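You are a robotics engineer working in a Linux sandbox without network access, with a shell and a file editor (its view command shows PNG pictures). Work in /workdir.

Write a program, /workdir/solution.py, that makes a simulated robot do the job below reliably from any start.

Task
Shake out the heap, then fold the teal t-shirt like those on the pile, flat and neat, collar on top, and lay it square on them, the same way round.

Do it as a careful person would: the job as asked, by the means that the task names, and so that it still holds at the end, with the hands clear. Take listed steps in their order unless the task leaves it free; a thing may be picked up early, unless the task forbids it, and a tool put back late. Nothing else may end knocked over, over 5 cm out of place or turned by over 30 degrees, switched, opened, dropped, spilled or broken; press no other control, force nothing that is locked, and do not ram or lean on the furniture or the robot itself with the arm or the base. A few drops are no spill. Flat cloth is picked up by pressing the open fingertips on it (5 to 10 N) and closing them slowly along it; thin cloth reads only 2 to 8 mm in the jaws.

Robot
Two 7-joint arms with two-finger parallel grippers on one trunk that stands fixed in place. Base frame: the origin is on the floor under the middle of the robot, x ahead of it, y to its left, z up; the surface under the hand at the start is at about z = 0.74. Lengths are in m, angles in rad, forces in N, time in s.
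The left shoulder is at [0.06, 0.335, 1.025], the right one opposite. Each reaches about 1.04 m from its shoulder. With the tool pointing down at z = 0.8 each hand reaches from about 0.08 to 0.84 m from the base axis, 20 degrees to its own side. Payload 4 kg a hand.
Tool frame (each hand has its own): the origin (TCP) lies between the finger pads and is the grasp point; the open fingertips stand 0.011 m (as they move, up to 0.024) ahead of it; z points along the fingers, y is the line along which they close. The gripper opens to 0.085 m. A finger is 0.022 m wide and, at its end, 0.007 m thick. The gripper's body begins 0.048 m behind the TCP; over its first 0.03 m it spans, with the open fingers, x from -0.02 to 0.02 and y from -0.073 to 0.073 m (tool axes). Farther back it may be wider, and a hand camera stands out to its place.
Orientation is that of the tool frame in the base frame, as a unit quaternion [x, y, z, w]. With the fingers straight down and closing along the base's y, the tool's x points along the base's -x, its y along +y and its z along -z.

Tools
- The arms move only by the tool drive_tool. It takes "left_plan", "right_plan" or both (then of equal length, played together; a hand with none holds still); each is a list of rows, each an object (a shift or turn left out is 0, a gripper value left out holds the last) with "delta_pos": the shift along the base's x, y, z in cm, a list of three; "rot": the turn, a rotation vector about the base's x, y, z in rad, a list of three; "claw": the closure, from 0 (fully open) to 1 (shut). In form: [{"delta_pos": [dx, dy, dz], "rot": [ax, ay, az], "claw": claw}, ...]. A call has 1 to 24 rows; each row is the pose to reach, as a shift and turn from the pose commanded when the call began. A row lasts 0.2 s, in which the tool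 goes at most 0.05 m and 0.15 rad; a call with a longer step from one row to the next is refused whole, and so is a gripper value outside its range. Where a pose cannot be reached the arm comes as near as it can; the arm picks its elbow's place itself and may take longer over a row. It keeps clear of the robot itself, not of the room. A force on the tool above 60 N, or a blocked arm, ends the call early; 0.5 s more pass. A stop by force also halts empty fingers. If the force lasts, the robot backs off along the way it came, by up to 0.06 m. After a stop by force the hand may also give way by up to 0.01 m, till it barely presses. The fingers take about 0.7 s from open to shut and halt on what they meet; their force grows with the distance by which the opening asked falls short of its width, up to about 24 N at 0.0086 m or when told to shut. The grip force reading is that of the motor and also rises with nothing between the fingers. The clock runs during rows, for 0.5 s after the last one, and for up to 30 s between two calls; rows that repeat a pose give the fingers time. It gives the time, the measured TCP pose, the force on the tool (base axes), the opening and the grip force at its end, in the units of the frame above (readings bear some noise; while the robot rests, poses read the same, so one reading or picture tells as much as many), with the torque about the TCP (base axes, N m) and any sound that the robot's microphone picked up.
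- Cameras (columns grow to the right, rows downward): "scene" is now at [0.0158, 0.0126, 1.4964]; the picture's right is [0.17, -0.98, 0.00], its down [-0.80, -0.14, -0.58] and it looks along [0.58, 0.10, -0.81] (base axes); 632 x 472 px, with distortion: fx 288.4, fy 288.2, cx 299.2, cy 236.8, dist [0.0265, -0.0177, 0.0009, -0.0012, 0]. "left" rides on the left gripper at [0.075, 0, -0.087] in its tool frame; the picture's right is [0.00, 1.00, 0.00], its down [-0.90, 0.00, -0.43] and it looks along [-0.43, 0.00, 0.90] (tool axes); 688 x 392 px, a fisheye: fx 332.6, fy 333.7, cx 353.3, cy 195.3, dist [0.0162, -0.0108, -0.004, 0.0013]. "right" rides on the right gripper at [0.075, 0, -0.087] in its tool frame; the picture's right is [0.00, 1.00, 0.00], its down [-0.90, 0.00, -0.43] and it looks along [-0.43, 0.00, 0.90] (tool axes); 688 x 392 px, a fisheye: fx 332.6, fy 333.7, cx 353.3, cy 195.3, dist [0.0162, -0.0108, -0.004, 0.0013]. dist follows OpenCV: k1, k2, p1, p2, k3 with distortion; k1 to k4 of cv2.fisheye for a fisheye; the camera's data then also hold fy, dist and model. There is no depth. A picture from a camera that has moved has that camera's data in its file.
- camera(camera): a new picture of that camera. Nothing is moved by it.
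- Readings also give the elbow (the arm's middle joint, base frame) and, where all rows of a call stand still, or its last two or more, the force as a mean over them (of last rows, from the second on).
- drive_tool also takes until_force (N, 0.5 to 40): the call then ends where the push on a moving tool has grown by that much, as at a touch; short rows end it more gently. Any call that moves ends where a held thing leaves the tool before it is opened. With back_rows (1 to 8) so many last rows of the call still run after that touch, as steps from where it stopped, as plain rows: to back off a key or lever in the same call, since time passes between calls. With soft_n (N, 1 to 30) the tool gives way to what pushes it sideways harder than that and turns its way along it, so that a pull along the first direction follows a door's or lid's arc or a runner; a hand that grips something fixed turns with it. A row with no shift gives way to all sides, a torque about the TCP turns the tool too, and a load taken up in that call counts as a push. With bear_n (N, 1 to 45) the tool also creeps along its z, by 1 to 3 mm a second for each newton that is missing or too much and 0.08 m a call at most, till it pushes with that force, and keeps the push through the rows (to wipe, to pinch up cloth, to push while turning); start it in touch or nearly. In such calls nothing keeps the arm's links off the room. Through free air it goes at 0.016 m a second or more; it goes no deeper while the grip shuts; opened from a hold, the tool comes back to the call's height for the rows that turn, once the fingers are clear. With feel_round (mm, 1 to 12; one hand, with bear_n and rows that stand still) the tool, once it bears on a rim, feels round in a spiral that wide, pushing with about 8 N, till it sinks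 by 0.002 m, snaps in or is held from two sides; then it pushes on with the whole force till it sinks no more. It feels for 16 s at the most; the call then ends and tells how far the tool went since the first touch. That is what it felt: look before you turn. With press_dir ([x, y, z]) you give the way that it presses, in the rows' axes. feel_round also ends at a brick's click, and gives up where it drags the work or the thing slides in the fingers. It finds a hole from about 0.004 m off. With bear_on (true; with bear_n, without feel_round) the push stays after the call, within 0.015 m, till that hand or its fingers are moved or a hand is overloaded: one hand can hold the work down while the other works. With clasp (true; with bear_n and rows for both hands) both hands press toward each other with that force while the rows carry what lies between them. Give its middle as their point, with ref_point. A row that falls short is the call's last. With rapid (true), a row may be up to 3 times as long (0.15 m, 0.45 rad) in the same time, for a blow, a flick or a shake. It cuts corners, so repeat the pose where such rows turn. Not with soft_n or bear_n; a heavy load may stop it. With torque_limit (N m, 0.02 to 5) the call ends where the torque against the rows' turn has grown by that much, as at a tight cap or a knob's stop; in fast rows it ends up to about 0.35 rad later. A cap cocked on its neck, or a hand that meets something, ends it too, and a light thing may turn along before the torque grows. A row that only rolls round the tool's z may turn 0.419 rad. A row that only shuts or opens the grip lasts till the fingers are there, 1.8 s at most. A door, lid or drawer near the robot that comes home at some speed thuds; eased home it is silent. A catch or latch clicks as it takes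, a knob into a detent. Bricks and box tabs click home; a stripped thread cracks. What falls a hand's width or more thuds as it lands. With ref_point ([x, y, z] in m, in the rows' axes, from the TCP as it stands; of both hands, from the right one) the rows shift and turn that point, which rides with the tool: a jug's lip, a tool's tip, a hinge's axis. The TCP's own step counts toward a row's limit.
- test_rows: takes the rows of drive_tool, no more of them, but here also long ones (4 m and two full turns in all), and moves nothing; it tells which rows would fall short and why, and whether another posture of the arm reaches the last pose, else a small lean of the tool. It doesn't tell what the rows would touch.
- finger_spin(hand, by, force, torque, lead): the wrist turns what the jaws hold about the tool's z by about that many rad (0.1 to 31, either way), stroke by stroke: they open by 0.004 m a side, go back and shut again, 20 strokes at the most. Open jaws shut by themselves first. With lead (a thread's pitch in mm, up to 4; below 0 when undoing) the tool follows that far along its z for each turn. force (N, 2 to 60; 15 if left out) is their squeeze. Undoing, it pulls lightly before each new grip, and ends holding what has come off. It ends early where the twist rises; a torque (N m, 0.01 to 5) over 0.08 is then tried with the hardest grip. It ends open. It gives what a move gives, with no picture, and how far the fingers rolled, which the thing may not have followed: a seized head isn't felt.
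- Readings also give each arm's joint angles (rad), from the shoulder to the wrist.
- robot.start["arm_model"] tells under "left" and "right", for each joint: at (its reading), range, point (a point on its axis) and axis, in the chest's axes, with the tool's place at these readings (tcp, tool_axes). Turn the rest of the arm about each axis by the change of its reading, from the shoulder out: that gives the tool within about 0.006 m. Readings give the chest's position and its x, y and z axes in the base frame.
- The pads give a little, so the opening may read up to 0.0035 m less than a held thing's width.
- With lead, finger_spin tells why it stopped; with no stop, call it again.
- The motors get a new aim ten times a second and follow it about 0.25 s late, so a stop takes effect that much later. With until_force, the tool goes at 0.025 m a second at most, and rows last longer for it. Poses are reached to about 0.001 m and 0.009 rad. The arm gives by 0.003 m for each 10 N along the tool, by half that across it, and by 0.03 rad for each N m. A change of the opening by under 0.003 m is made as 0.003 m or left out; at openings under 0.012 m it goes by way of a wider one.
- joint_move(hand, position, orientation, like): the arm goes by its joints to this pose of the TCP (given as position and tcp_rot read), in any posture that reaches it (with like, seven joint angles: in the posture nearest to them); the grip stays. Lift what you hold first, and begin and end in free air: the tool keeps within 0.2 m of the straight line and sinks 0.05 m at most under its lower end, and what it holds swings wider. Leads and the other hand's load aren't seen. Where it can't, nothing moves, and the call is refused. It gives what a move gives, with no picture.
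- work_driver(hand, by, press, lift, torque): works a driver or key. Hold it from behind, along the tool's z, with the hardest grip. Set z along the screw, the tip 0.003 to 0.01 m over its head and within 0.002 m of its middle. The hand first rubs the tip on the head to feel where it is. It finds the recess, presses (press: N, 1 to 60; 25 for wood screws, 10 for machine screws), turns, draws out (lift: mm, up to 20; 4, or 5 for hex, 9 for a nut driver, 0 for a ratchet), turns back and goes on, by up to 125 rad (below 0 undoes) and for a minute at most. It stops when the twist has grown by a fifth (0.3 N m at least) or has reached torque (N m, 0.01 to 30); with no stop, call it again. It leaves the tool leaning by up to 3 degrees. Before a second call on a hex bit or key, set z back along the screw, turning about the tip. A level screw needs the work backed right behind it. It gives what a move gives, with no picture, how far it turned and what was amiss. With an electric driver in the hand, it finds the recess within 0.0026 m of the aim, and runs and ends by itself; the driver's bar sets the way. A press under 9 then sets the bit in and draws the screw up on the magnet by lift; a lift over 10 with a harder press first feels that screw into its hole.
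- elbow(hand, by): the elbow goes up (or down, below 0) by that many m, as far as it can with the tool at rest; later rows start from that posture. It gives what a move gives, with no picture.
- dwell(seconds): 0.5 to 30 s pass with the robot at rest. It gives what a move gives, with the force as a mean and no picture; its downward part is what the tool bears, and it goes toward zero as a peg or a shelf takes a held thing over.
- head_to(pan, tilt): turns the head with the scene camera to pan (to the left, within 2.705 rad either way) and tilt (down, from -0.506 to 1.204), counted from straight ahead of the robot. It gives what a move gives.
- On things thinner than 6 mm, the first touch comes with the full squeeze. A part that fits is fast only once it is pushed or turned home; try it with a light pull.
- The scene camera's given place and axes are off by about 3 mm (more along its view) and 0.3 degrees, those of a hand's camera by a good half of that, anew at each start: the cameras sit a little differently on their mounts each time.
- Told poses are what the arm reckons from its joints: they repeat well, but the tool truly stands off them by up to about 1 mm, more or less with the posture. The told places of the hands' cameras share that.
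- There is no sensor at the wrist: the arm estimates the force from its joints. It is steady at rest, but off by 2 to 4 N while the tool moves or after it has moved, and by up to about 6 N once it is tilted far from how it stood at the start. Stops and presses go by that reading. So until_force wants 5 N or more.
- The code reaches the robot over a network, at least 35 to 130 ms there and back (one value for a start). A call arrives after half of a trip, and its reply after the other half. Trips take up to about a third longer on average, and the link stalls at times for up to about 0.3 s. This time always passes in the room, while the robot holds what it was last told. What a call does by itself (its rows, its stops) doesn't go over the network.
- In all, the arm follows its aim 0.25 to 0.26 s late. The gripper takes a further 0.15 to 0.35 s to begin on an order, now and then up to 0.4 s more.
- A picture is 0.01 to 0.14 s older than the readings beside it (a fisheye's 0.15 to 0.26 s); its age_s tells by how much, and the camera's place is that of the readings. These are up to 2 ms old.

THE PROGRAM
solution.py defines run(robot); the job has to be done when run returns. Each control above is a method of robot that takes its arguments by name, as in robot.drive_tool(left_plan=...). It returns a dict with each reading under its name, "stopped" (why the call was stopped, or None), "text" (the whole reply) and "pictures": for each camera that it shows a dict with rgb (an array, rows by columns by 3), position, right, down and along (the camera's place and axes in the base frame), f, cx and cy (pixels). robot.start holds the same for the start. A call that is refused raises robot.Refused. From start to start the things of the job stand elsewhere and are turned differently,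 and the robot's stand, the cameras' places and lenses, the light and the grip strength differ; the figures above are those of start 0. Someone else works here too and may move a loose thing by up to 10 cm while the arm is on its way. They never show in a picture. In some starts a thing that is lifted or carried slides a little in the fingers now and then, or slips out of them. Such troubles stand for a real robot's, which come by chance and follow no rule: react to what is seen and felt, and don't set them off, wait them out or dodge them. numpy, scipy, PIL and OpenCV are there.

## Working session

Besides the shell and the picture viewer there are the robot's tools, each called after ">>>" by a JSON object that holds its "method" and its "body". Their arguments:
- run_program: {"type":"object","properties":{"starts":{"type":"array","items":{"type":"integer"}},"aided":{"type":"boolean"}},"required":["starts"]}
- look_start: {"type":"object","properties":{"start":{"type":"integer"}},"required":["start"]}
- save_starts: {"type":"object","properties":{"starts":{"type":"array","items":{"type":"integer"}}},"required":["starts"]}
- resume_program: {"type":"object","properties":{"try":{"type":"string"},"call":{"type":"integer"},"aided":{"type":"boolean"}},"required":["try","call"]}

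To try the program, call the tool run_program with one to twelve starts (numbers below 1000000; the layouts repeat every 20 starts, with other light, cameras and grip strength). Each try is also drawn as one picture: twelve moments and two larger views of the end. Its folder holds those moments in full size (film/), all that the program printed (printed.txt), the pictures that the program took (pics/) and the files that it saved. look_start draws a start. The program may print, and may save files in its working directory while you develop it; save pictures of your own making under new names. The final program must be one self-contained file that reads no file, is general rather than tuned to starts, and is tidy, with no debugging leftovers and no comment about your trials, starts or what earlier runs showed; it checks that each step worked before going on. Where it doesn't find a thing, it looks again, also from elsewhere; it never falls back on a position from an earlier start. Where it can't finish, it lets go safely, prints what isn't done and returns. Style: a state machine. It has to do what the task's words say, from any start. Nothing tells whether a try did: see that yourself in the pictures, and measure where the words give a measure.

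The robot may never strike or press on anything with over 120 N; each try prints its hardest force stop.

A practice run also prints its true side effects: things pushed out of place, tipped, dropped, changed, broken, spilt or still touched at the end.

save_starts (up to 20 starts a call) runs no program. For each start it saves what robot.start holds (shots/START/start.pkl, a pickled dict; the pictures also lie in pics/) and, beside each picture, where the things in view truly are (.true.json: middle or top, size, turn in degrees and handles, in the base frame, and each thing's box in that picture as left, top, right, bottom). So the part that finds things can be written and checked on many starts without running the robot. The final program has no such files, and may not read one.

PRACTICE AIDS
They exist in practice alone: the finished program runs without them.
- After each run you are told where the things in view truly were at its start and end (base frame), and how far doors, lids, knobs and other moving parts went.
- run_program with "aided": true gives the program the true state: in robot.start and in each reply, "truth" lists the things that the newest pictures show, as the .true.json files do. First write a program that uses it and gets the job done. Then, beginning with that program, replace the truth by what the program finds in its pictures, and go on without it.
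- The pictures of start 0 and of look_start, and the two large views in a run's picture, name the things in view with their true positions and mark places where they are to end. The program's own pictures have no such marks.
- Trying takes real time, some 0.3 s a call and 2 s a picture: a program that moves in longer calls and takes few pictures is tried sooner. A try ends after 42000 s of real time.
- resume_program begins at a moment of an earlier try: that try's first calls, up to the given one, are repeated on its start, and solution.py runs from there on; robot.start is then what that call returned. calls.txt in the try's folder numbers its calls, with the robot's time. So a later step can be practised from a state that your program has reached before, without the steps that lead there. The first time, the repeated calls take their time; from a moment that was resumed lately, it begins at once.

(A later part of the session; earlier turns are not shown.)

>>> {"method": "run_program", "body": {"starts": [5,6,10,19,0,15], "aided": true}}

```text
start 5: the program ran to its end; ended at 180 s after 89 calls; force stops 0; side effects: none; picture: runs/007_start5/film.png
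truly, at the start (base frame, m): teal t-shirt middle [0.549, 0.041, 0.774], its own corners (two of the hem, then the upper outer ends) [[0.645, 0.072, 0.743], [0.553, 0.076, 0.741], [0.48, 0.113, 0.744], [0.583, -0.054, 0.741]], the middle of its top edge [0.454, 0.001, 0.751], 23% lying open; pot saucer middle [0.567, 0.37, 0.749], turned -90.0 degrees; folded teal t-shirt middle [0.608, -0.243, 0.77], turned -82.0 degrees; can pot middle [0.567, 0.47, 0.767], turned -90.0 degrees; folded teal t-shirt middle [0.613, -0.234, 0.75], turned -85.0 degrees; coir block middle [0.567, 0.555, 0.772], turned -90.0 degrees; bee pick middle [0.567, 0.625, 0.794], turned -90.0 degrees; tea towel middle [0.741, 0.455, 0.767], its own corners [[0.645, 0.532, 0.755], [0.723, 0.523, 0.766], [0.829, 0.349, 0.755], [0.7, 0.516, 0.791]], 19% lying open; gift tray middle [0.737, 0.48, 0.752], turned -90.0 degrees
truly, at the end (base frame, m): teal t-shirt middle [0.515, -0.225, 0.769], its own corners (two of the hem, then the upper outer ends) [[0.653, -0.185, 0.785], [0.646, -0.276, 0.788], [0.469, -0.168, 0.759], [0.438, -0.247, 0.745]], the middle of its top edge [0.384, -0.158, 0.742], 48% lying open; folded teal t-shirt middle [0.608, -0.243, 0.77], turned -82.0 degrees; folded teal t-shirt middle [0.613, -0.234, 0.75], turned -85.0 degrees; pot saucer middle [0.567, 0.37, 0.749], turned -90.0 degrees

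start 6: the program ran to its end; ended at 181 s after 89 calls; force stops 0; side effects: none; picture: runs/007_start6/film.png
truly, at the start (base frame, m): teal t-shirt middle [0.545, 0.019, 0.774], its own corners (two of the hem, then the upper outer ends) [[0.449, -0.012, 0.743], [0.541, -0.016, 0.741], [0.614, -0.053, 0.744], [0.511, 0.115, 0.741]], the middle of its top edge [0.64, 0.06, 0.751], 23% lying open; pot saucer middle [0.567, 0.37, 0.749], turned -90.0 degrees; folded teal t-shirt middle [0.668, -0.225, 0.77], turned -62.0 degrees; can pot middle [0.567, 0.47, 0.767], turned -90.0 degrees; folded teal t-shirt middle [0.669, -0.217, 0.75], turned -64.0 degrees; coir block middle [0.567, 0.555, 0.772], turned -90.0 degrees
truly, at the end (base frame, m): teal t-shirt middle [0.585, -0.23, 0.772], its own corners (two of the hem, then the upper outer ends) [[0.705, -0.139, 0.809], [0.756, -0.235, 0.797], [0.517, -0.282, 0.765], [0.533, -0.259, 0.75]], the middle of its top edge [0.443, -0.199, 0.742], 47% lying open; folded teal t-shirt middle [0.668, -0.225, 0.77], turned -62.0 degrees; folded teal t-shirt middle [0.669, -0.217, 0.75], turned -64.0 degrees; pot saucer middle [0.567, 0.37, 0.749], turned -90.0 degrees

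start 10: the program ran to its end; ended at 164 s after 79 calls; force stops 0; side effects: none; picture: runs/007_start10/film.png
truly, at the start (base frame, m): teal t-shirt middle [0.549, 0.041, 0.774], its own corners (two of the hem, then the upper outer ends) [[0.645, 0.073, 0.743], [0.553, 0.076, 0.741], [0.48, 0.113, 0.744], [0.583, -0.054, 0.741]], the middle of its top edge [0.454, 0.001, 0.751], 23% lying open; folded teal t-shirt middle [0.608, -0.286, 0.77], turned -68.0 degrees; folded teal t-shirt middle [0.61, -0.276, 0.75], turned -71.0 degrees; pot saucer middle [0.567, 0.37, 0.749], turned -90.0 degrees
truly, at the end (base frame, m): teal t-shirt middle [0.4, 0.031, 0.753], its own corners (two of the hem, then the upper outer ends) [[0.291, 0.039, 0.751], [0.341, -0.064, 0.745], [0.367, 0.051, 0.761], [0.411, -0.008, 0.746]], the middle of its top edge [0.307, -0.003, 0.742], 30% lying open; folded teal t-shirt middle [0.61, -0.276, 0.75], turned -71.0 degrees; folded teal t-shirt middle [0.608, -0.286, 0.77], turned -68.0 degrees; pot saucer middle [0.567, 0.37, 0.749], turned -90.0 degrees; can pot middle [0.567, 0.47, 0.767], turned -90.0 degrees

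start 19: the program ran to its end; ended at 81 s after 34 calls; force stops 0; side effects: shirt is still touched; picture: runs/007_start19/film.png
truly, at the start (base frame, m): teal t-shirt middle [0.545, 0.019, 0.774], its own corners (two of the hem, then the upper outer ends) [[0.449, -0.012, 0.743], [0.541, -0.016, 0.741], [0.614, -0.053, 0.744], [0.511, 0.115, 0.741]], the middle of its top edge [0.64, 0.06, 0.751], 23% lying open; folded teal t-shirt middle [0.598, -0.277, 0.77], turned -60.0 degrees; folded teal t-shirt middle [0.598, -0.27, 0.75], turned -63.0 degrees; pot saucer middle [0.567, 0.37, 0.749], turned -90.0 degrees
truly, at the end (base frame, m): teal t-shirt middle [0.517, -0.015, 0.9], its own corners (two of the hem, then the upper outer ends) [[0.461, 0.032, 0.895], [0.528, -0.039, 1.135], [0.611, -0.042, 0.85], [0.515, 0.101, 0.753]], the middle of its top edge [0.466, -0.083, 0.766], 15% lying open

start 0: the program ran to its end; ended at 184 s after 90 calls; force stops 0; side effects: none; picture: runs/007_start0/film.png
truly, at the start (base frame, m): teal t-shirt middle [0.549, 0.041, 0.774], its own corners (two of the hem, then the upper outer ends) [[0.645, 0.072, 0.743], [0.553, 0.076, 0.741], [0.48, 0.113, 0.744], [0.583, -0.054, 0.741]], the middle of its top edge [0.454, 0.001, 0.751], 23% lying open; folded teal t-shirt middle [0.616, -0.29, 0.77], turned -95.0 degrees; folded teal t-shirt middle [0.622, -0.286, 0.75], turned -98.0 degrees; pot saucer middle [0.567, 0.37, 0.749], turned -90.0 degrees
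truly, at the end (base frame, m): teal t-shirt middle [0.624, -0.294, 0.791], its own corners (two of the hem, then the upper outer ends) [[0.704, -0.224, 0.789], [0.695, -0.386, 0.779], [0.667, -0.275, 0.785], [0.665, -0.318, 0.793]], the middle of its top edge [0.724, -0.306, 0.769], 33% lying open; folded teal t-shirt middle [0.616, -0.29, 0.77], turned -95.0 degrees; folded teal t-shirt middle [0.622, -0.286, 0.75], turned -98.0 degrees; pot saucer middle [0.567, 0.37, 0.749], turned -90.0 degrees

start 15: the program ran to its end; ended at 181 s after 90 calls; force stops 0; side effects: none; picture: runs/007_start15/film.png
truly, at the start (base frame, m): teal t-shirt middle [0.545, 0.019, 0.774], its own corners (two of the hem, then the upper outer ends) [[0.449, -0.012, 0.743], [0.541, -0.016, 0.741], [0.614, -0.053, 0.744], [0.511, 0.114, 0.741]], the middle of its top edge [0.64, 0.059, 0.751], 23% lying open; pot saucer middle [0.567, 0.37, 0.749], turned -90.0 degrees; folded teal t-shirt middle [0.675, -0.258, 0.77], turned -69.0 degrees; can pot middle [0.567, 0.47, 0.767], turned -90.0 degrees; folded teal t-shirt middle [0.677, -0.248, 0.75], turned -72.0 degrees; tea towel middle [0.741, 0.455, 0.767], its own corners [[0.645, 0.532, 0.755], [0.723, 0.523, 0.766], [0.829, 0.349, 0.755], [0.7, 0.516, 0.791]], 19% lying open
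truly, at the end (base frame, m): teal t-shirt middle [0.684, -0.257, 0.793], its own corners (two of the hem, then the upper outer ends) [[0.727, -0.174, 0.786], [0.773, -0.314, 0.787], [0.716, -0.298, 0.785], [0.691, -0.235, 0.792]], the middle of its top edge [0.779, -0.223, 0.761], 33% lying open; folded teal t-shirt middle [0.675, -0.258, 0.77], turned -69.0 degrees; folded teal t-shirt middle [0.677, -0.248, 0.75], turned -72.0 degrees; pot saucer middle [0.567, 0.37, 0.749], turned -90.0 degrees
```

```bash
cd /workdir && ls runs | tail -20 && wc -l src/*.py dev/tail.py dev/x1.py && cat src/00_head.py src/10_view.py src/20_shirt.py
```

```text
002_start0
003_start0
003_start2
003_start5
004_start1
004_start3
004_start4
005_start1
006_start17
006_start18
006_start6
007_start0
007_start10
007_start15
007_start19
007_start5
007_start6
   17 src/00_head.py
  177 src/10_view.py
  222 src/20_shirt.py
   49 src/25_pile.py
  165 src/30_motion.py
  136 src/40_cloth.py
  226 src/50_job.py
   55 dev/tail.py
   42 dev/x1.py
 1089 total
import enum
import functools
import itertools
from typing import NamedTuple

import cv2
import numpy as np
from scipy import ndimage, optimize
from scipy.spatial.transform import Rotation

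TABLE_Z = 0.741


class Trouble(Exception):
    """A step didn't go as planned."""


# ---------------------------------------------------------------- pictures

RES = 0.002                                   # side of a top view's cell
ORIGIN = np.array([0.14, -0.56])              # base x, y of its first cell
CELLS = (450, 560)
GRID = ORIGIN + RES * np.stack(np.indices(CELLS), -1)
FINGER_BOXES = (((-0.014, 0.015), (0.039, 0.056), (-0.03, 0.015)),
                ((-0.02, 0.023), (0.036, 0.078), (-0.06, -0.022)))


def unit(v):
    v = np.asarray(v, float)
    return v / (np.linalg.norm(v) + 1e-12)


def heading(angle):
    return np.array([np.cos(angle), np.sin(angle)])


def bearing(v):
    return float(np.arctan2(v[1], v[0]))


def wrap(angle):
    return (angle + np.pi) % (2 * np.pi) - np.pi


def axes(angle):
    """Rows: the direction at this angle and the one to its left."""
    return np.array([heading(angle), heading(angle + np.pi / 2)])


def disc(radius):
    n = 2 * int(round(radius / RES)) + 1
    return cv2.getStructuringElement(cv2.MORPH_ELLIPSE, (n, n))


def morph(mask, operation, radius):
    return cv2.morphologyEx(mask.astype(np.uint8), operation, disc(radius)) > 0


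def grow(mask, radius):
    return morph(mask, cv2.MORPH_DILATE, radius)


def area(mask):
    return float(mask.sum()) * RES ** 2


def blobs(mask, least):
    """Connected parts of at least this area, the largest first."""
    count, labels, stats, _ = cv2.connectedComponentsWithStats(mask.astype(np.uint8))
    order = sorted(range(1, count), key=lambda i: -stats[i, 4])
    return [labels == i for i in order if stats[i, 4] * RES ** 2 >= least]


def centroid(mask):
    return GRID[mask].mean(0)


def outline(mask):
    contours, _ = cv2.findContours(mask.astype(np.uint8), cv2.RETR_EXTERNAL, cv2.CHAIN_APPROX_NONE)
    return ORIGIN + RES * max(contours, key=len)[:, 0, ::-1]


def fill(polygon):
    mask = np.zeros(CELLS, np.uint8)
    cv2.fillPoly(mask, [np.round((polygon - ORIGIN)[:, ::-1] / RES * 8).astype(np.int32)], 1, shift=3)
    return mask > 0


def sample(image, points, order=0):
    cells = (np.asarray(points) - ORIGIN) / RES
    return ndimage.map_coordinates(image.astype(np.float32), np.moveaxis(np.atleast_2d(cells), -1, 0), order=order)


def project(picture, points, widest=1.0):
    """Pixels of points given in the base frame."""
    offset = points - picture["position"]
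    x, y, z = (offset @ np.asarray(picture[axis]) for axis in ("right", "down", "along"))
    k = picture["dist"]
    if picture["model"] == "fisheye":
        r = np.hypot(x, y) + 1e-12
        angle = np.arctan2(r, z)
        a2 = angle ** 2
        scale = angle * (1 + a2 * (k[0] + a2 * (k[1] + a2 * (k[2] + a2 * k[3])))) / r
        u, v, seen = scale * x, scale * y, angle < widest
    else:
        a, b = x / np.maximum(z, 1e-3), y / np.maximum(z, 1e-3)
        r2 = a * a + b * b
        scale = 1 + r2 * (k[0] + r2 * (k[1] + r2 * k[4]))
        u = a * scale + 2 * k[2] * a * b + k[3] * (r2 + 2 * a * a)
        v = b * scale + k[2] * (r2 + 2 * b * b) + 2 * k[3] * a * b
        seen = r2 < 2.2
    pixels = np.stack([picture["f"] * u + picture["cx"], picture["fy"] * v + picture["cy"]], -1)
    return np.where(seen[..., None], pixels, -1e4).astype(np.float32)


def clear_of_fingers(picture):
    """The pixels of a hand camera's picture that its own open fingers don't cover."""
    clear = np.ones(picture["rgb"].shape[:2], np.uint8)
    tool = Rotation.from_quat(picture["tool_rot"])
    for side in (-1, 1):
        for box in FINGER_BOXES:
            corners = np.array(list(itertools.product(*box))) * (1, side, 1)
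            pixels = project(picture, picture["tool_position"] + tool.apply(corners), widest=2.0)
            cv2.fillConvexPoly(clear, cv2.convexHull(pixels.astype(np.int32)), 0)
    return clear


def chroma(rgb):
    """Green over red, blue over green and brightness, as logarithms."""
    logs = np.log(rgb.astype(np.float32) + 4)
    return np.stack([logs[..., 1] - logs[..., 0], logs[..., 2] - logs[..., 1], logs[..., 1]], -1)


def table_colour(picture):
    """The chroma of the green table top in this picture."""
    near = GRID[60:330:3, 50:510:3]
    pixels = project(picture, np.dstack([near, np.full(near.shape[:2], TABLE_Z)]))
    rgb = cv2.remap(cv2.blur(picture["rgb"], (3, 3)), pixels, None, cv2.INTER_LINEAR).reshape(-1, 3)
    tones = chroma(rgb[(rgb[:, 1] > 70) & (rgb[:, 1] < 250)])
    green = tones[(tones[:, 0] - tones[:, 1] > 0.19) & (np.abs(tones[:, 0] + tones[:, 1] + 0.05) < 0.22)]
    if len(green) < 200:
        return np.array([0.12, -0.17, np.log(175.0)])
    colour = np.median(green, 0)
    for _ in range(3):
        colour = np.median(green[np.linalg.norm(green[:, :2] - colour[:2], axis=1) < 0.12], 0)
    return colour


def classify(rgb, table):
    """Masks of the shirts' teal, their print's colours and the bare work surface."""
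    green, blue, light = np.moveaxis(chroma(cv2.GaussianBlur(rgb, (0, 0), 0.7)) - table, -1, 0)
    orange = (blue < -0.36) & (green < -0.2)
    black = (light < -0.85) & (green < 0.08) & ~orange
    teal = (green + blue > 0.16) & (green > 0.07) & ~black
    white = (blue - 0.6 * green > 0.13) & (green < 0.0) & (green > -0.25) & (light > -0.35)
    bare = (np.abs(blue - 0.6 * green + 0.02) < 0.13) & (green > -0.5) & (green < 0.1) & (light > -0.8)
    return {"teal": teal, "orange": orange, "black": black, "white": white, "bare": bare & ~teal}


class View:
    """One hand camera's picture laid out on a level plane."""

    def __init__(self, picture, z):
        pixels = project(picture, np.dstack([GRID, np.full(CELLS, z)]))
        self.rgb = cv2.remap(picture["rgb"], pixels, None, cv2.INTER_LINEAR)
        clear = clear_of_fingers(picture)
        self.seen = morph(cv2.remap(clear, pixels, None, cv2.INTER_NEAREST), cv2.MORPH_ERODE, 0.004)
        self.eye = np.asarray(picture["position"], float)
        self.masks = {name: mask & self.seen for name, mask in classify(self.rgb, table_colour(picture)).items()}
        teal = morph(self.masks["teal"], cv2.MORPH_OPEN, 0.002)
        marks = morph(self.masks["orange"] | self.masks["black"] | self.masks["white"], cv2.MORPH_CLOSE, 0.008)
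        hull = np.zeros(CELLS, bool)
        for part in blobs(morph(teal, cv2.MORPH_CLOSE, 0.004), 0.002):
            hull |= fill(cv2.convexHull(outline(part).astype(np.float32))[:, 0])
        cloth = morph(teal | (marks & grow(hull, 0.004)), cv2.MORPH_CLOSE, 0.003)
        self.cloth = morph(ndimage.binary_fill_holes(cloth), cv2.MORPH_OPEN, 0.003)


class Sight:
    """What several views agree on."""

    def __init__(self, pictures, z):
        self.pictures = pictures
        self.views = [View(picture, z) for picture in pictures]
        self.seen = np.any([view.seen for view in self.views], 0)
        self.cloth = morph(self.everywhere([view.cloth for view in self.views]), cv2.MORPH_CLOSE, 0.003)

    def everywhere(self, masks):
        return self.seen & np.all([mask | ~view.seen for mask, view in zip(masks, self.views)], 0)

    def anywhere(self, name):
        return np.any([view.masks[name] for view in self.views], 0)


# ---------------------------------------------------------------- the shirt's shape
# Shirt coordinates: u from the collar toward the hem, v across.

LENGTH, HALF_BODY = 0.378, 0.146
HALF_OUTLINE = np.array([(0.012, 0.0), (0.0, 0.052), (0.010, 0.064), (0.043, 0.125), (0.098, 0.222),
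                         (0.152, 0.185), (0.148, HALF_BODY), (LENGTH, HALF_BODY)])
PATTERN = np.vstack([HALF_OUTLINE, HALF_OUTLINE[:0:-1] * (1, -1)])
MIDDLE = np.array([0.19, 0.0])
HEM_CORNERS = np.array([(LENGTH, HALF_BODY), (LENGTH, -HALF_BODY)])
SLEEVE_TIPS = np.array([(0.098, 0.222), (0.098, -0.222)])
PRINT_BODY = np.array([0.158, 0.0])


def clip(polygon, normal, offset):
    """The part of a polygon on the near side of a line."""
    depth = polygon @ normal - offset
    points = []
    for i in range(len(polygon)):
        if depth[i - 1] * depth[i] < 0:
            points.append(polygon[i - 1] + (polygon[i] - polygon[i - 1]) * depth[i - 1] / (depth[i - 1] - depth[i]))
        if depth[i] <= 0:
            points.append(polygon[i])
    return np.array(points).reshape(-1, 2)


def folded_shape(left=1.0, right=1.0, length=1.0):
    """The pattern's outline when all is folded in that lies farther out than this."""
    shape = PATTERN
    for normal, offset in (((0, 1), left), ((0, -1), right), ((1, 0), length)):
        shape = clip(shape, np.array(normal), offset)
    return shape


class Frame(NamedTuple):
    """Shirt coordinates on the table: the collar's place, the bearing of the hem, and how well they fit."""

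    origin: np.ndarray
    angle: float
    match: float = 0.0

    def place(self, points):
        return self.origin + np.asarray(points, float) @ axes(self.angle)

    def local(self, points):
        return (points - self.origin) @ axes(self.angle).T


class Lie:
    """The pattern lying on the table, folded over along one line at most."""

    def __init__(self, x, y, angle, crease_angle, crease_offset):
        self.values = np.array([x, y, angle, crease_angle, crease_offset])
        self.frame = Frame(self.values[:2] - MIDDLE @ axes(angle), angle)
        self.normal = heading(crease_angle)
        self.offset = crease_offset + MIDDLE @ self.normal
        self.match = 0.0

    def beyond(self, points):
        """How far points of the pattern are past the crease."""
        return np.asarray(points, float) @ self.normal - self.offset

    def place(self, points):
        return self.frame.place(points - 2 * np.maximum(self.beyond(points), 0)[..., None] * self.normal)

    def direction(self, point, way):
        """Where a direction at a point of the pattern points on the table."""
        return unit(self.place(point + 0.001 * np.asarray(way)) - self.place(point))

    def layers(self):
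        parts = clip(PATTERN, self.normal, self.offset), clip(PATTERN, -self.normal, -self.offset)
        return [self.place(part) for part in parts if len(part) > 2]

    def depth(self, point):
        """How far inside the other layer this point of the pattern lies; below zero where it lies alone."""
        twin = point - 2 * self.beyond(point) * self.normal
        return cv2.pointPolygonTest(PATTERN.astype(np.float32), tuple(float(c) for c in twin), True)


def raster(polygons, centre, step, size):
    image = np.zeros((size, size), np.uint8)
    for polygon in polygons:
        cells = (polygon - centre) / step + (size - 1) / 2
        cv2.fillPoly(image, [np.round(cells[:, ::-1] * 16).astype(np.int32)], 1, shift=4)
    return image


def polar(image):
    """An image unrolled about its centroid, with rings weighted by their length, and that centroid."""
    middle = np.argwhere(image).mean(0)
    rings = np.arange(0.5, 0.45 * len(image))
    turns = np.arange(90) * 2 * np.pi / 90
    cells = middle[:, None, None] + heading(turns)[:, :, None] * rings
    return ndimage.map_coordinates(image.astype(np.float32), cells, order=1) * np.sqrt(rings), middle


@functools.lru_cache(None)
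def folded_patterns():
    """Creases all over the pattern, each with its unrolled silhouette and centroid."""
    creases, spectra, centroids = [], [], []
    for angle in np.radians(np.arange(0, 181, 6)):
        for offset in np.arange(0, ((PATTERN - MIDDLE) @ heading(angle)).max() + 0.012, 0.012):
            rings, middle = polar(raster(Lie(0, 0, 0, angle, offset).layers(), 0, 0.01, 71))
            for side in (1, -1):
                creases.append((side * angle, offset))
                spectra.append(np.fft.rfft(np.roll(rings[::-1], 1, 0) if side < 0 else rings, axis=0))
                centroids.append((middle - 35) * 0.01 * (1, side))
    return creases, np.array(spectra, np.complex64), np.array(centroids)


def window(mask, step, size):
    centre = centroid(mask)
    points = centre + step * (np.stack(np.indices((size, size)), -1) - (size - 1) / 2)
    return centre, (sample(mask, points, 1) > 0.5).astype(np.uint8)


def cover(mask, polygons_of, start, steps):
    """The values near the start whose polygons cover the mask best, and the share that both have in common."""
    centre, image = window(mask, 0.003, 230)

    def miss(change):
        model = raster(polygons_of(start + change), centre, 0.003, 230)
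        return cv2.countNonZero(model ^ image) / cv2.countNonZero(model | image)

    simplex = np.vstack([np.zeros(len(steps)), np.diag(steps)])
    best = optimize.minimize(miss, simplex[0], method="Nelder-Mead",
                             options={"initial_simplex": simplex, "xatol": 5e-4, "fatol": 3e-4, "maxfev": 250})
    return start + best.x, 1 - best.fun


def align(mask, shape, angle):
    """The frame, turned about as given, in which a shape covers the mask best."""
    moments = cv2.moments(shape.astype(np.float32) * 1000)
    middle = np.array([moments["m10"], moments["m01"]]) / moments["m00"] / 1000
    values, match = cover(mask, lambda v: [v[:2] + (shape - middle) @ axes(v[2])],
                          np.r_[centroid(mask), angle], [0.008, 0.008, 0.08])
    return Frame(values[:2] - middle @ axes(values[2]), wrap(values[2]), match)


def refine(mask, lie):
    values, match = cover(mask, lambda v: Lie(*v).layers(), lie.values, [0.012, 0.012, 0.06, 0.08, 0.012])
    found = Lie(*values)
    found.match = match
    return found


def recognise(mask):
    """The lie that explains a silhouette best."""
    creases, spectra, centroids = folded_patterns()
    centre, image = window(mask, 0.01, 71)
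    spectrum = np.fft.rfft(polar(image)[0], axis=0)
    common = np.fft.irfft(np.einsum("kr,nkr->nk", spectrum, spectra.conj()), axis=1)
    own = np.fft.irfft((np.abs(spectra) ** 2).sum(2), axis=1)[:, :1]
    scores = 2 * common - own
    starts = []
    for flat in np.argsort(-scores, axis=None)[:3000]:
        index, turn = np.unravel_index(flat, scores.shape)
        angle = turn * 2 * np.pi / 90
        lie = Lie(*(centre - centroids[index] @ axes(angle)), angle, *creases[index])
        marks = lie.place(np.vstack([HEM_CORNERS, SLEEVE_TIPS]))
        if all(np.abs(marks - other).max() > 0.05 for _, other in starts):
            starts.append((lie, marks))
        if len(starts) == 8:
            break
    return max((refine(mask, lie) for lie, _ in starts), key=lambda lie: lie.match)


def corners(mask):
    """The pointed places of a silhouette: position, outward direction and sharpness (0 to 1)."""
    line = ndimage.gaussian_filter1d(outline(mask), 1.0, axis=0, mode="wrap")
    ahead, behind = np.roll(line, -9, 0) - line, np.roll(line, 9, 0) - line
    ahead, behind = (arm / (np.linalg.norm(arm, axis=1, keepdims=True) + 1e-9) for arm in (ahead, behind))
    inward = (ahead + behind) / 2
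    sharp = np.linalg.norm(inward, axis=1) * (sample(mask, line + 0.012 * inward) > 0)
    peaks = (sharp == ndimage.maximum_filter1d(sharp, 17, mode="wrap")) & (sharp > 0.35)
    return [(line[i], -unit(inward[i]), sharp[i]) for i in np.flatnonzero(peaks)]


def flat_tips(sight, mask):
    """Corners of the cloth that two views put at the same place: those lie on the table."""
    near = grow(mask, 0.006)
    found = [(index, *corner) for index, view in enumerate(sight.views)
             for part in blobs(view.cloth, 0.004) if (part & mask).any()
             for corner in corners(part)
             if sample(near, corner[0])[0] and not sample(grow(~view.seen, 0.008), corner[0])[0]]
    tips = []
    for _, point, outward, _ in sorted(found, key=lambda corner: -corner[3]):
        same = [c for c in found if np.linalg.norm(c[1] - point) < 0.009 and c[2] @ outward > 0.7]
        if len({c[0] for c in same}) > 1 and all(np.linalg.norm(point - tip[0]) > 0.02 for tip in tips):
            tips.append((np.mean([c[1] for c in same], 0), unit(np.mean([c[2] for c in same], 0)),
                         np.mean([c[3] for c in same])))
    return tips


def snap(mask, point, outward, radius=0.035):
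    """The place near a point where the silhouette reaches farthest in a direction, or None."""
    line = outline(mask)
    line = line[np.linalg.norm(line - point, axis=1) < radius]
    if len(line) < 5:
        return None
    reach = line @ outward
    return line[reach > reach.max() - 0.002].mean(0)




def face_up(sight, mask, lie):
    """Whether the part of the shirt short of its crease lies with the print up."""
    shown = area(sight.anywhere("orange") & mask & (np.linalg.norm(GRID - lie.place(PRINT_BODY), axis=-1) < 0.06))
    return (shown > 0.0005) != (lie.beyond(PRINT_BODY) > 0)


def edge(mask, frame, way, low, high):
    """How far the silhouette reaches along an axis of the frame, in the band between two values of the other."""
    points = frame.local(GRID[mask])
    across = points @ np.abs(way)[::-1]
    reaches = [np.max(points[band] @ way) for start in np.arange(low, high, 0.004)
               if (band := (across >= start) & (across < start + 0.004)).any()]
    if not reaches:
        raise Trouble("the shirt isn't where it was expected")
    return float(np.median(reaches)) + RES / 4
```

```bash
cd /workdir && cat src/25_pile.py src/30_motion.py
```

```text
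# ---------------------------------------------------------------- the pile

class Pile(NamedTuple):
    """The top shirt of the pile: its frame, size and height."""

    frame: Frame
    width: float
    length: float
    top: float

    def shape(self):
        return folded_shape(self.width / 2, self.width / 2, self.length)

    def footprint(self):
        return fill(self.frame.place(self.shape()))

    def middle(self):
        return self.frame.place((self.length / 2, 0))


def print_height(pictures, near, z):
    """The height at which the views of the print near a place come together, or None."""
    rays, spots = [], []
    for view in Sight(pictures, z).views:
        wings = view.masks["white"] & view.cloth & (np.linalg.norm(GRID - near, axis=-1) < 0.11)
        if area(wings) > 0.001 and not (grow(wings, 0.008) & ~view.seen).any():
            spots.append(centroid(wings))
            rays.append((view.eye[:2] - spots[-1]) / (view.eye[2] - z))
    if len(rays) < 2:
        return None
    rays, spots = rays - np.mean(rays, 0), spots - np.mean(spots, 0)
    return z - (rays * spots).sum() / (rays * rays).sum()


def folded_shirts(sight, z):
    """The neatly folded shirts in sight that lie print up, the best match first."""
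    found = []
    for part in blobs(sight.cloth, 0.02):
        body, wings = sight.anywhere("orange") & part, sight.anywhere("white") & part
        if area(body) > 0.0008 and area(wings) > 0.001 and area(part) < 0.06:
            frame = align(part, folded_shape(0.083, 0.083, 0.188), bearing(centroid(body) - centroid(wings)))
            left, right = (edge(part, frame, (0, side), 0.05, 0.15) for side in (1, -1))
            end = edge(part, frame, (1, 0), -0.05, 0.05)
            if frame.match > 0.85:
                frame = frame._replace(origin=frame.place((0, (left - right) / 2)))
                found.append(Pile(frame, left + right, end, z))
    return sorted(found, key=lambda pile: -pile.frame.match)


# ---------------------------------------------------------------- moving the arms

HANDS = ("left", "right")
SIDE = {"left": 1, "right": -1}
OPEN = 0.085
TIP = 0.024                                   # shut fingertips ahead of the TCP
WRIST = 0.333                                 # the wrist's middle behind the fingertips
REACH = 0.722                                 # from the shoulder to the wrist
MOST_TURN = 2.7                               # of the hand against the arm's direction
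CAMERA = np.array([0.075, 0.0, -0.087])       # in the tool frame
CAMERA_TILT = 0.447
HOME_JOINTS = (0.3, 0.25, 0.0, 1.55, 0.0, 1.34, -0.3)
FINGERS_DOWN = Rotation.from_quat([1, 0, 0, 0])


class Pose(NamedTuple):
    """A hand: its fingertips' place, its camera's bearing, the way its fingers lean, and their gap."""

    xy: np.ndarray
    z: float
    turn: float
    lean: np.ndarray = np.zeros(2)
    gap: float = 0.0

    def but(self, **changes):
        return self._replace(**changes)

    def toward(self, goal, share):
        return Pose(*(np.add(a, share * np.subtract(b, a)) for a, b in zip(self, goal)))

    def rotation(self):
        return leaning(self.lean) * Rotation.from_euler("z", self.turn) * FINGERS_DOWN

    def behind(self, distance):
        """The point on the tool's axis that far behind the fingertips."""
        return np.r_[self.xy, self.z] - distance * self.rotation().apply([0, 0, 1])


def leaning(lean):
    return Rotation.from_rotvec([lean[1], -lean[0], 0])


def step_between(start, end):
    """The TCP's shift and turn from one pose to another."""
    return end.behind(TIP) - start.behind(TIP), (end.rotation() * start.rotation().inv()).as_rotvec()


class Arms:
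    """The robot's two arms, moved by poses of their fingertips."""

    def __init__(self, robot):
        self.robot = robot
        self.reading = robot.start
        self.gaps = {hand: robot.start[f"{hand}_opening"] for hand in HANDS}
        self.holding = set()
        self.shoulders = {hand: np.add(robot.start["arm_model"][hand]["point"][1], robot.start["chest position"])
                          for hand in HANDS}

    def call(self, control, **arguments):
        try:
            self.reading = getattr(self.robot, control)(**arguments)
        except self.robot.Refused as refusal:
            raise Trouble(f"the robot refused a move ({refusal})") from refusal

    def pose(self, hand):
        tool = Rotation.from_quat(self.reading[f"{hand}_tcp_rot"])
        along = tool.apply([0, 0, 1])
        lean = unit(along[:2]) * np.arccos(np.clip(-along[2], -1, 1))
        tip = np.add(self.reading[f"{hand}_position"], TIP * along)
        return Pose(tip[:2], tip[2], bearing((leaning(lean).inv() * tool).apply([1, 0, 0])), lean, self.gaps[hand])

    def has_cloth(self, hand):
        return self.reading[f"{hand}_opening"] > 0.0008

    def within_reach(self, hand, pose):
        """The pose, turned no farther than the wrist can and leaning as much as the arm needs to get there."""
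        away = unit(pose.xy - self.shoulders[hand][:2])
        for extra in np.arange(0, 1.3, 0.01):
            leant = pose.but(lean=pose.lean + extra * away)
            arm = leant.behind(WRIST) - self.shoulders[hand]
            if np.linalg.norm(arm) < REACH:
                return leant.but(turn=np.clip(pose.turn, bearing(arm) - MOST_TURN, bearing(arm) + MOST_TURN))
        raise Trouble(f"a place is out of the {hand} arm's reach")

    def rows(self, ways, pace, spin):
        """Poses of all hands, one row apart, along their ways."""
        rows = [{hand: self.pose(hand) for hand in ways}]
        for goals in zip(*ways.values()):
            start = rows[-1]
            goals = {hand: self.within_reach(hand, goal) for hand, goal in zip(ways, goals)}
            count = 1
            for hand, goal in goals.items():
                shift, turn = (8 * np.linalg.norm(part)
                               for part in step_between(start[hand], start[hand].toward(goal, 1 / 8)))
                count = max(count, int(np.ceil(max(shift / pace, turn / spin))))
            rows += [{hand: start[hand].toward(goal, (i + 1) / count) for hand, goal in goals.items()}
                     for i in range(count)]
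        return rows[1:]

    def drive(self, rows, **options):
        """One call of drive_tool. Returns why it stopped, if it did."""
        plans = {}
        for hand in rows[0]:
            start = self.pose(hand)
            steps = [(*step_between(start, row[hand]), row[hand].gap) for row in rows]
            plans[f"{hand}_plan"] = [{"delta_pos": (100 * shift).tolist(), "rot": turn.tolist(),
                                      "claw": float(np.clip(1 - gap / OPEN, 0, 1))} for shift, turn, gap in steps]
            self.gaps[hand] = float(rows[-1][hand].gap)
        self.call("drive_tool", **plans, **options)
        return self.reading["stopped"]

    def miss(self, row):
        return max(np.linalg.norm(pose.behind(TIP) - self.reading[f"{hand}_position"]) for hand, pose in row.items())

    def check_grips(self):
        empty = {hand for hand in self.holding if not self.has_cloth(hand)}
        if empty:
            self.holding -= empty
            raise Trouble("the cloth isn't in the fingers")

    def move(self, ways, pace=0.042, spin=0.13, **options):
        """Takes each hand through its poses, all hands in step, and checks that they got there."""
        rows = self.rows(ways, pace, spin)
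        for _ in range(8):
            part = rows[:24]
            stopped = self.drive(part, **options)
            self.check_grips()
            if stopped and "left the tool" in stopped:
                rows = rows[int(np.argmin([self.miss(row) for row in part])):]
            elif stopped or self.miss(part[-1]) > 0.012:
                raise Trouble(f"a hand didn't get to its place ({stopped or 'it fell short'})")
            elif len(rows) > len(part):
                rows = rows[len(part):]
            else:
                return
        raise Trouble("a move was stopped again and again")

    def go_home(self):
        """Both hands above the table, elbows up, cameras on the far side."""
        for hand in HANDS:
            pose = Pose(np.array([0.45, 0.2 * SIDE[hand]]), 1.03, 0.0)
            self.call("joint_move", hand=hand, position=pose.behind(TIP).tolist(),
                      orientation=pose.rotation().as_quat().tolist(), like=list(HOME_JOINTS))

    def raise_elbows(self, hands=HANDS):
        """Brings elbows that have swung aside back over the line from shoulder to wrist."""
        for hand in hands:
            arm = unit((self.pose(hand).behind(WRIST) - self.shoulders[hand])[:2])
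            elbow = np.subtract(self.reading[f"{hand}_elbow"], self.shoulders[hand])
            if abs(arm[0] * elbow[1] - arm[1] * elbow[0]) > 0.06:
                self.call("elbow", hand=hand, by=0.3)

    def picture(self, hand):
        reply = self.robot.camera(camera=hand)
        return dict(reply["pictures"][hand], tool_rot=self.reading[f"{hand}_tcp_rot"],
                    tool_position=np.array(self.reading[f"{hand}_position"]))

    def look_from(self, eyes):
        """Pictures straight down from these places of the hands' cameras."""
        level = Pose(np.zeros(2), 0.0, 0.0, np.array([CAMERA_TILT, 0.0]), OPEN)
        offset = level.behind(TIP) + level.rotation().apply(CAMERA)
        self.move({hand: [level.but(xy=eye[:2] - offset[:2], z=eye[2] - offset[2])] * 2 for hand, eye in eyes.items()})
        return [self.picture(hand) for hand in eyes]
```

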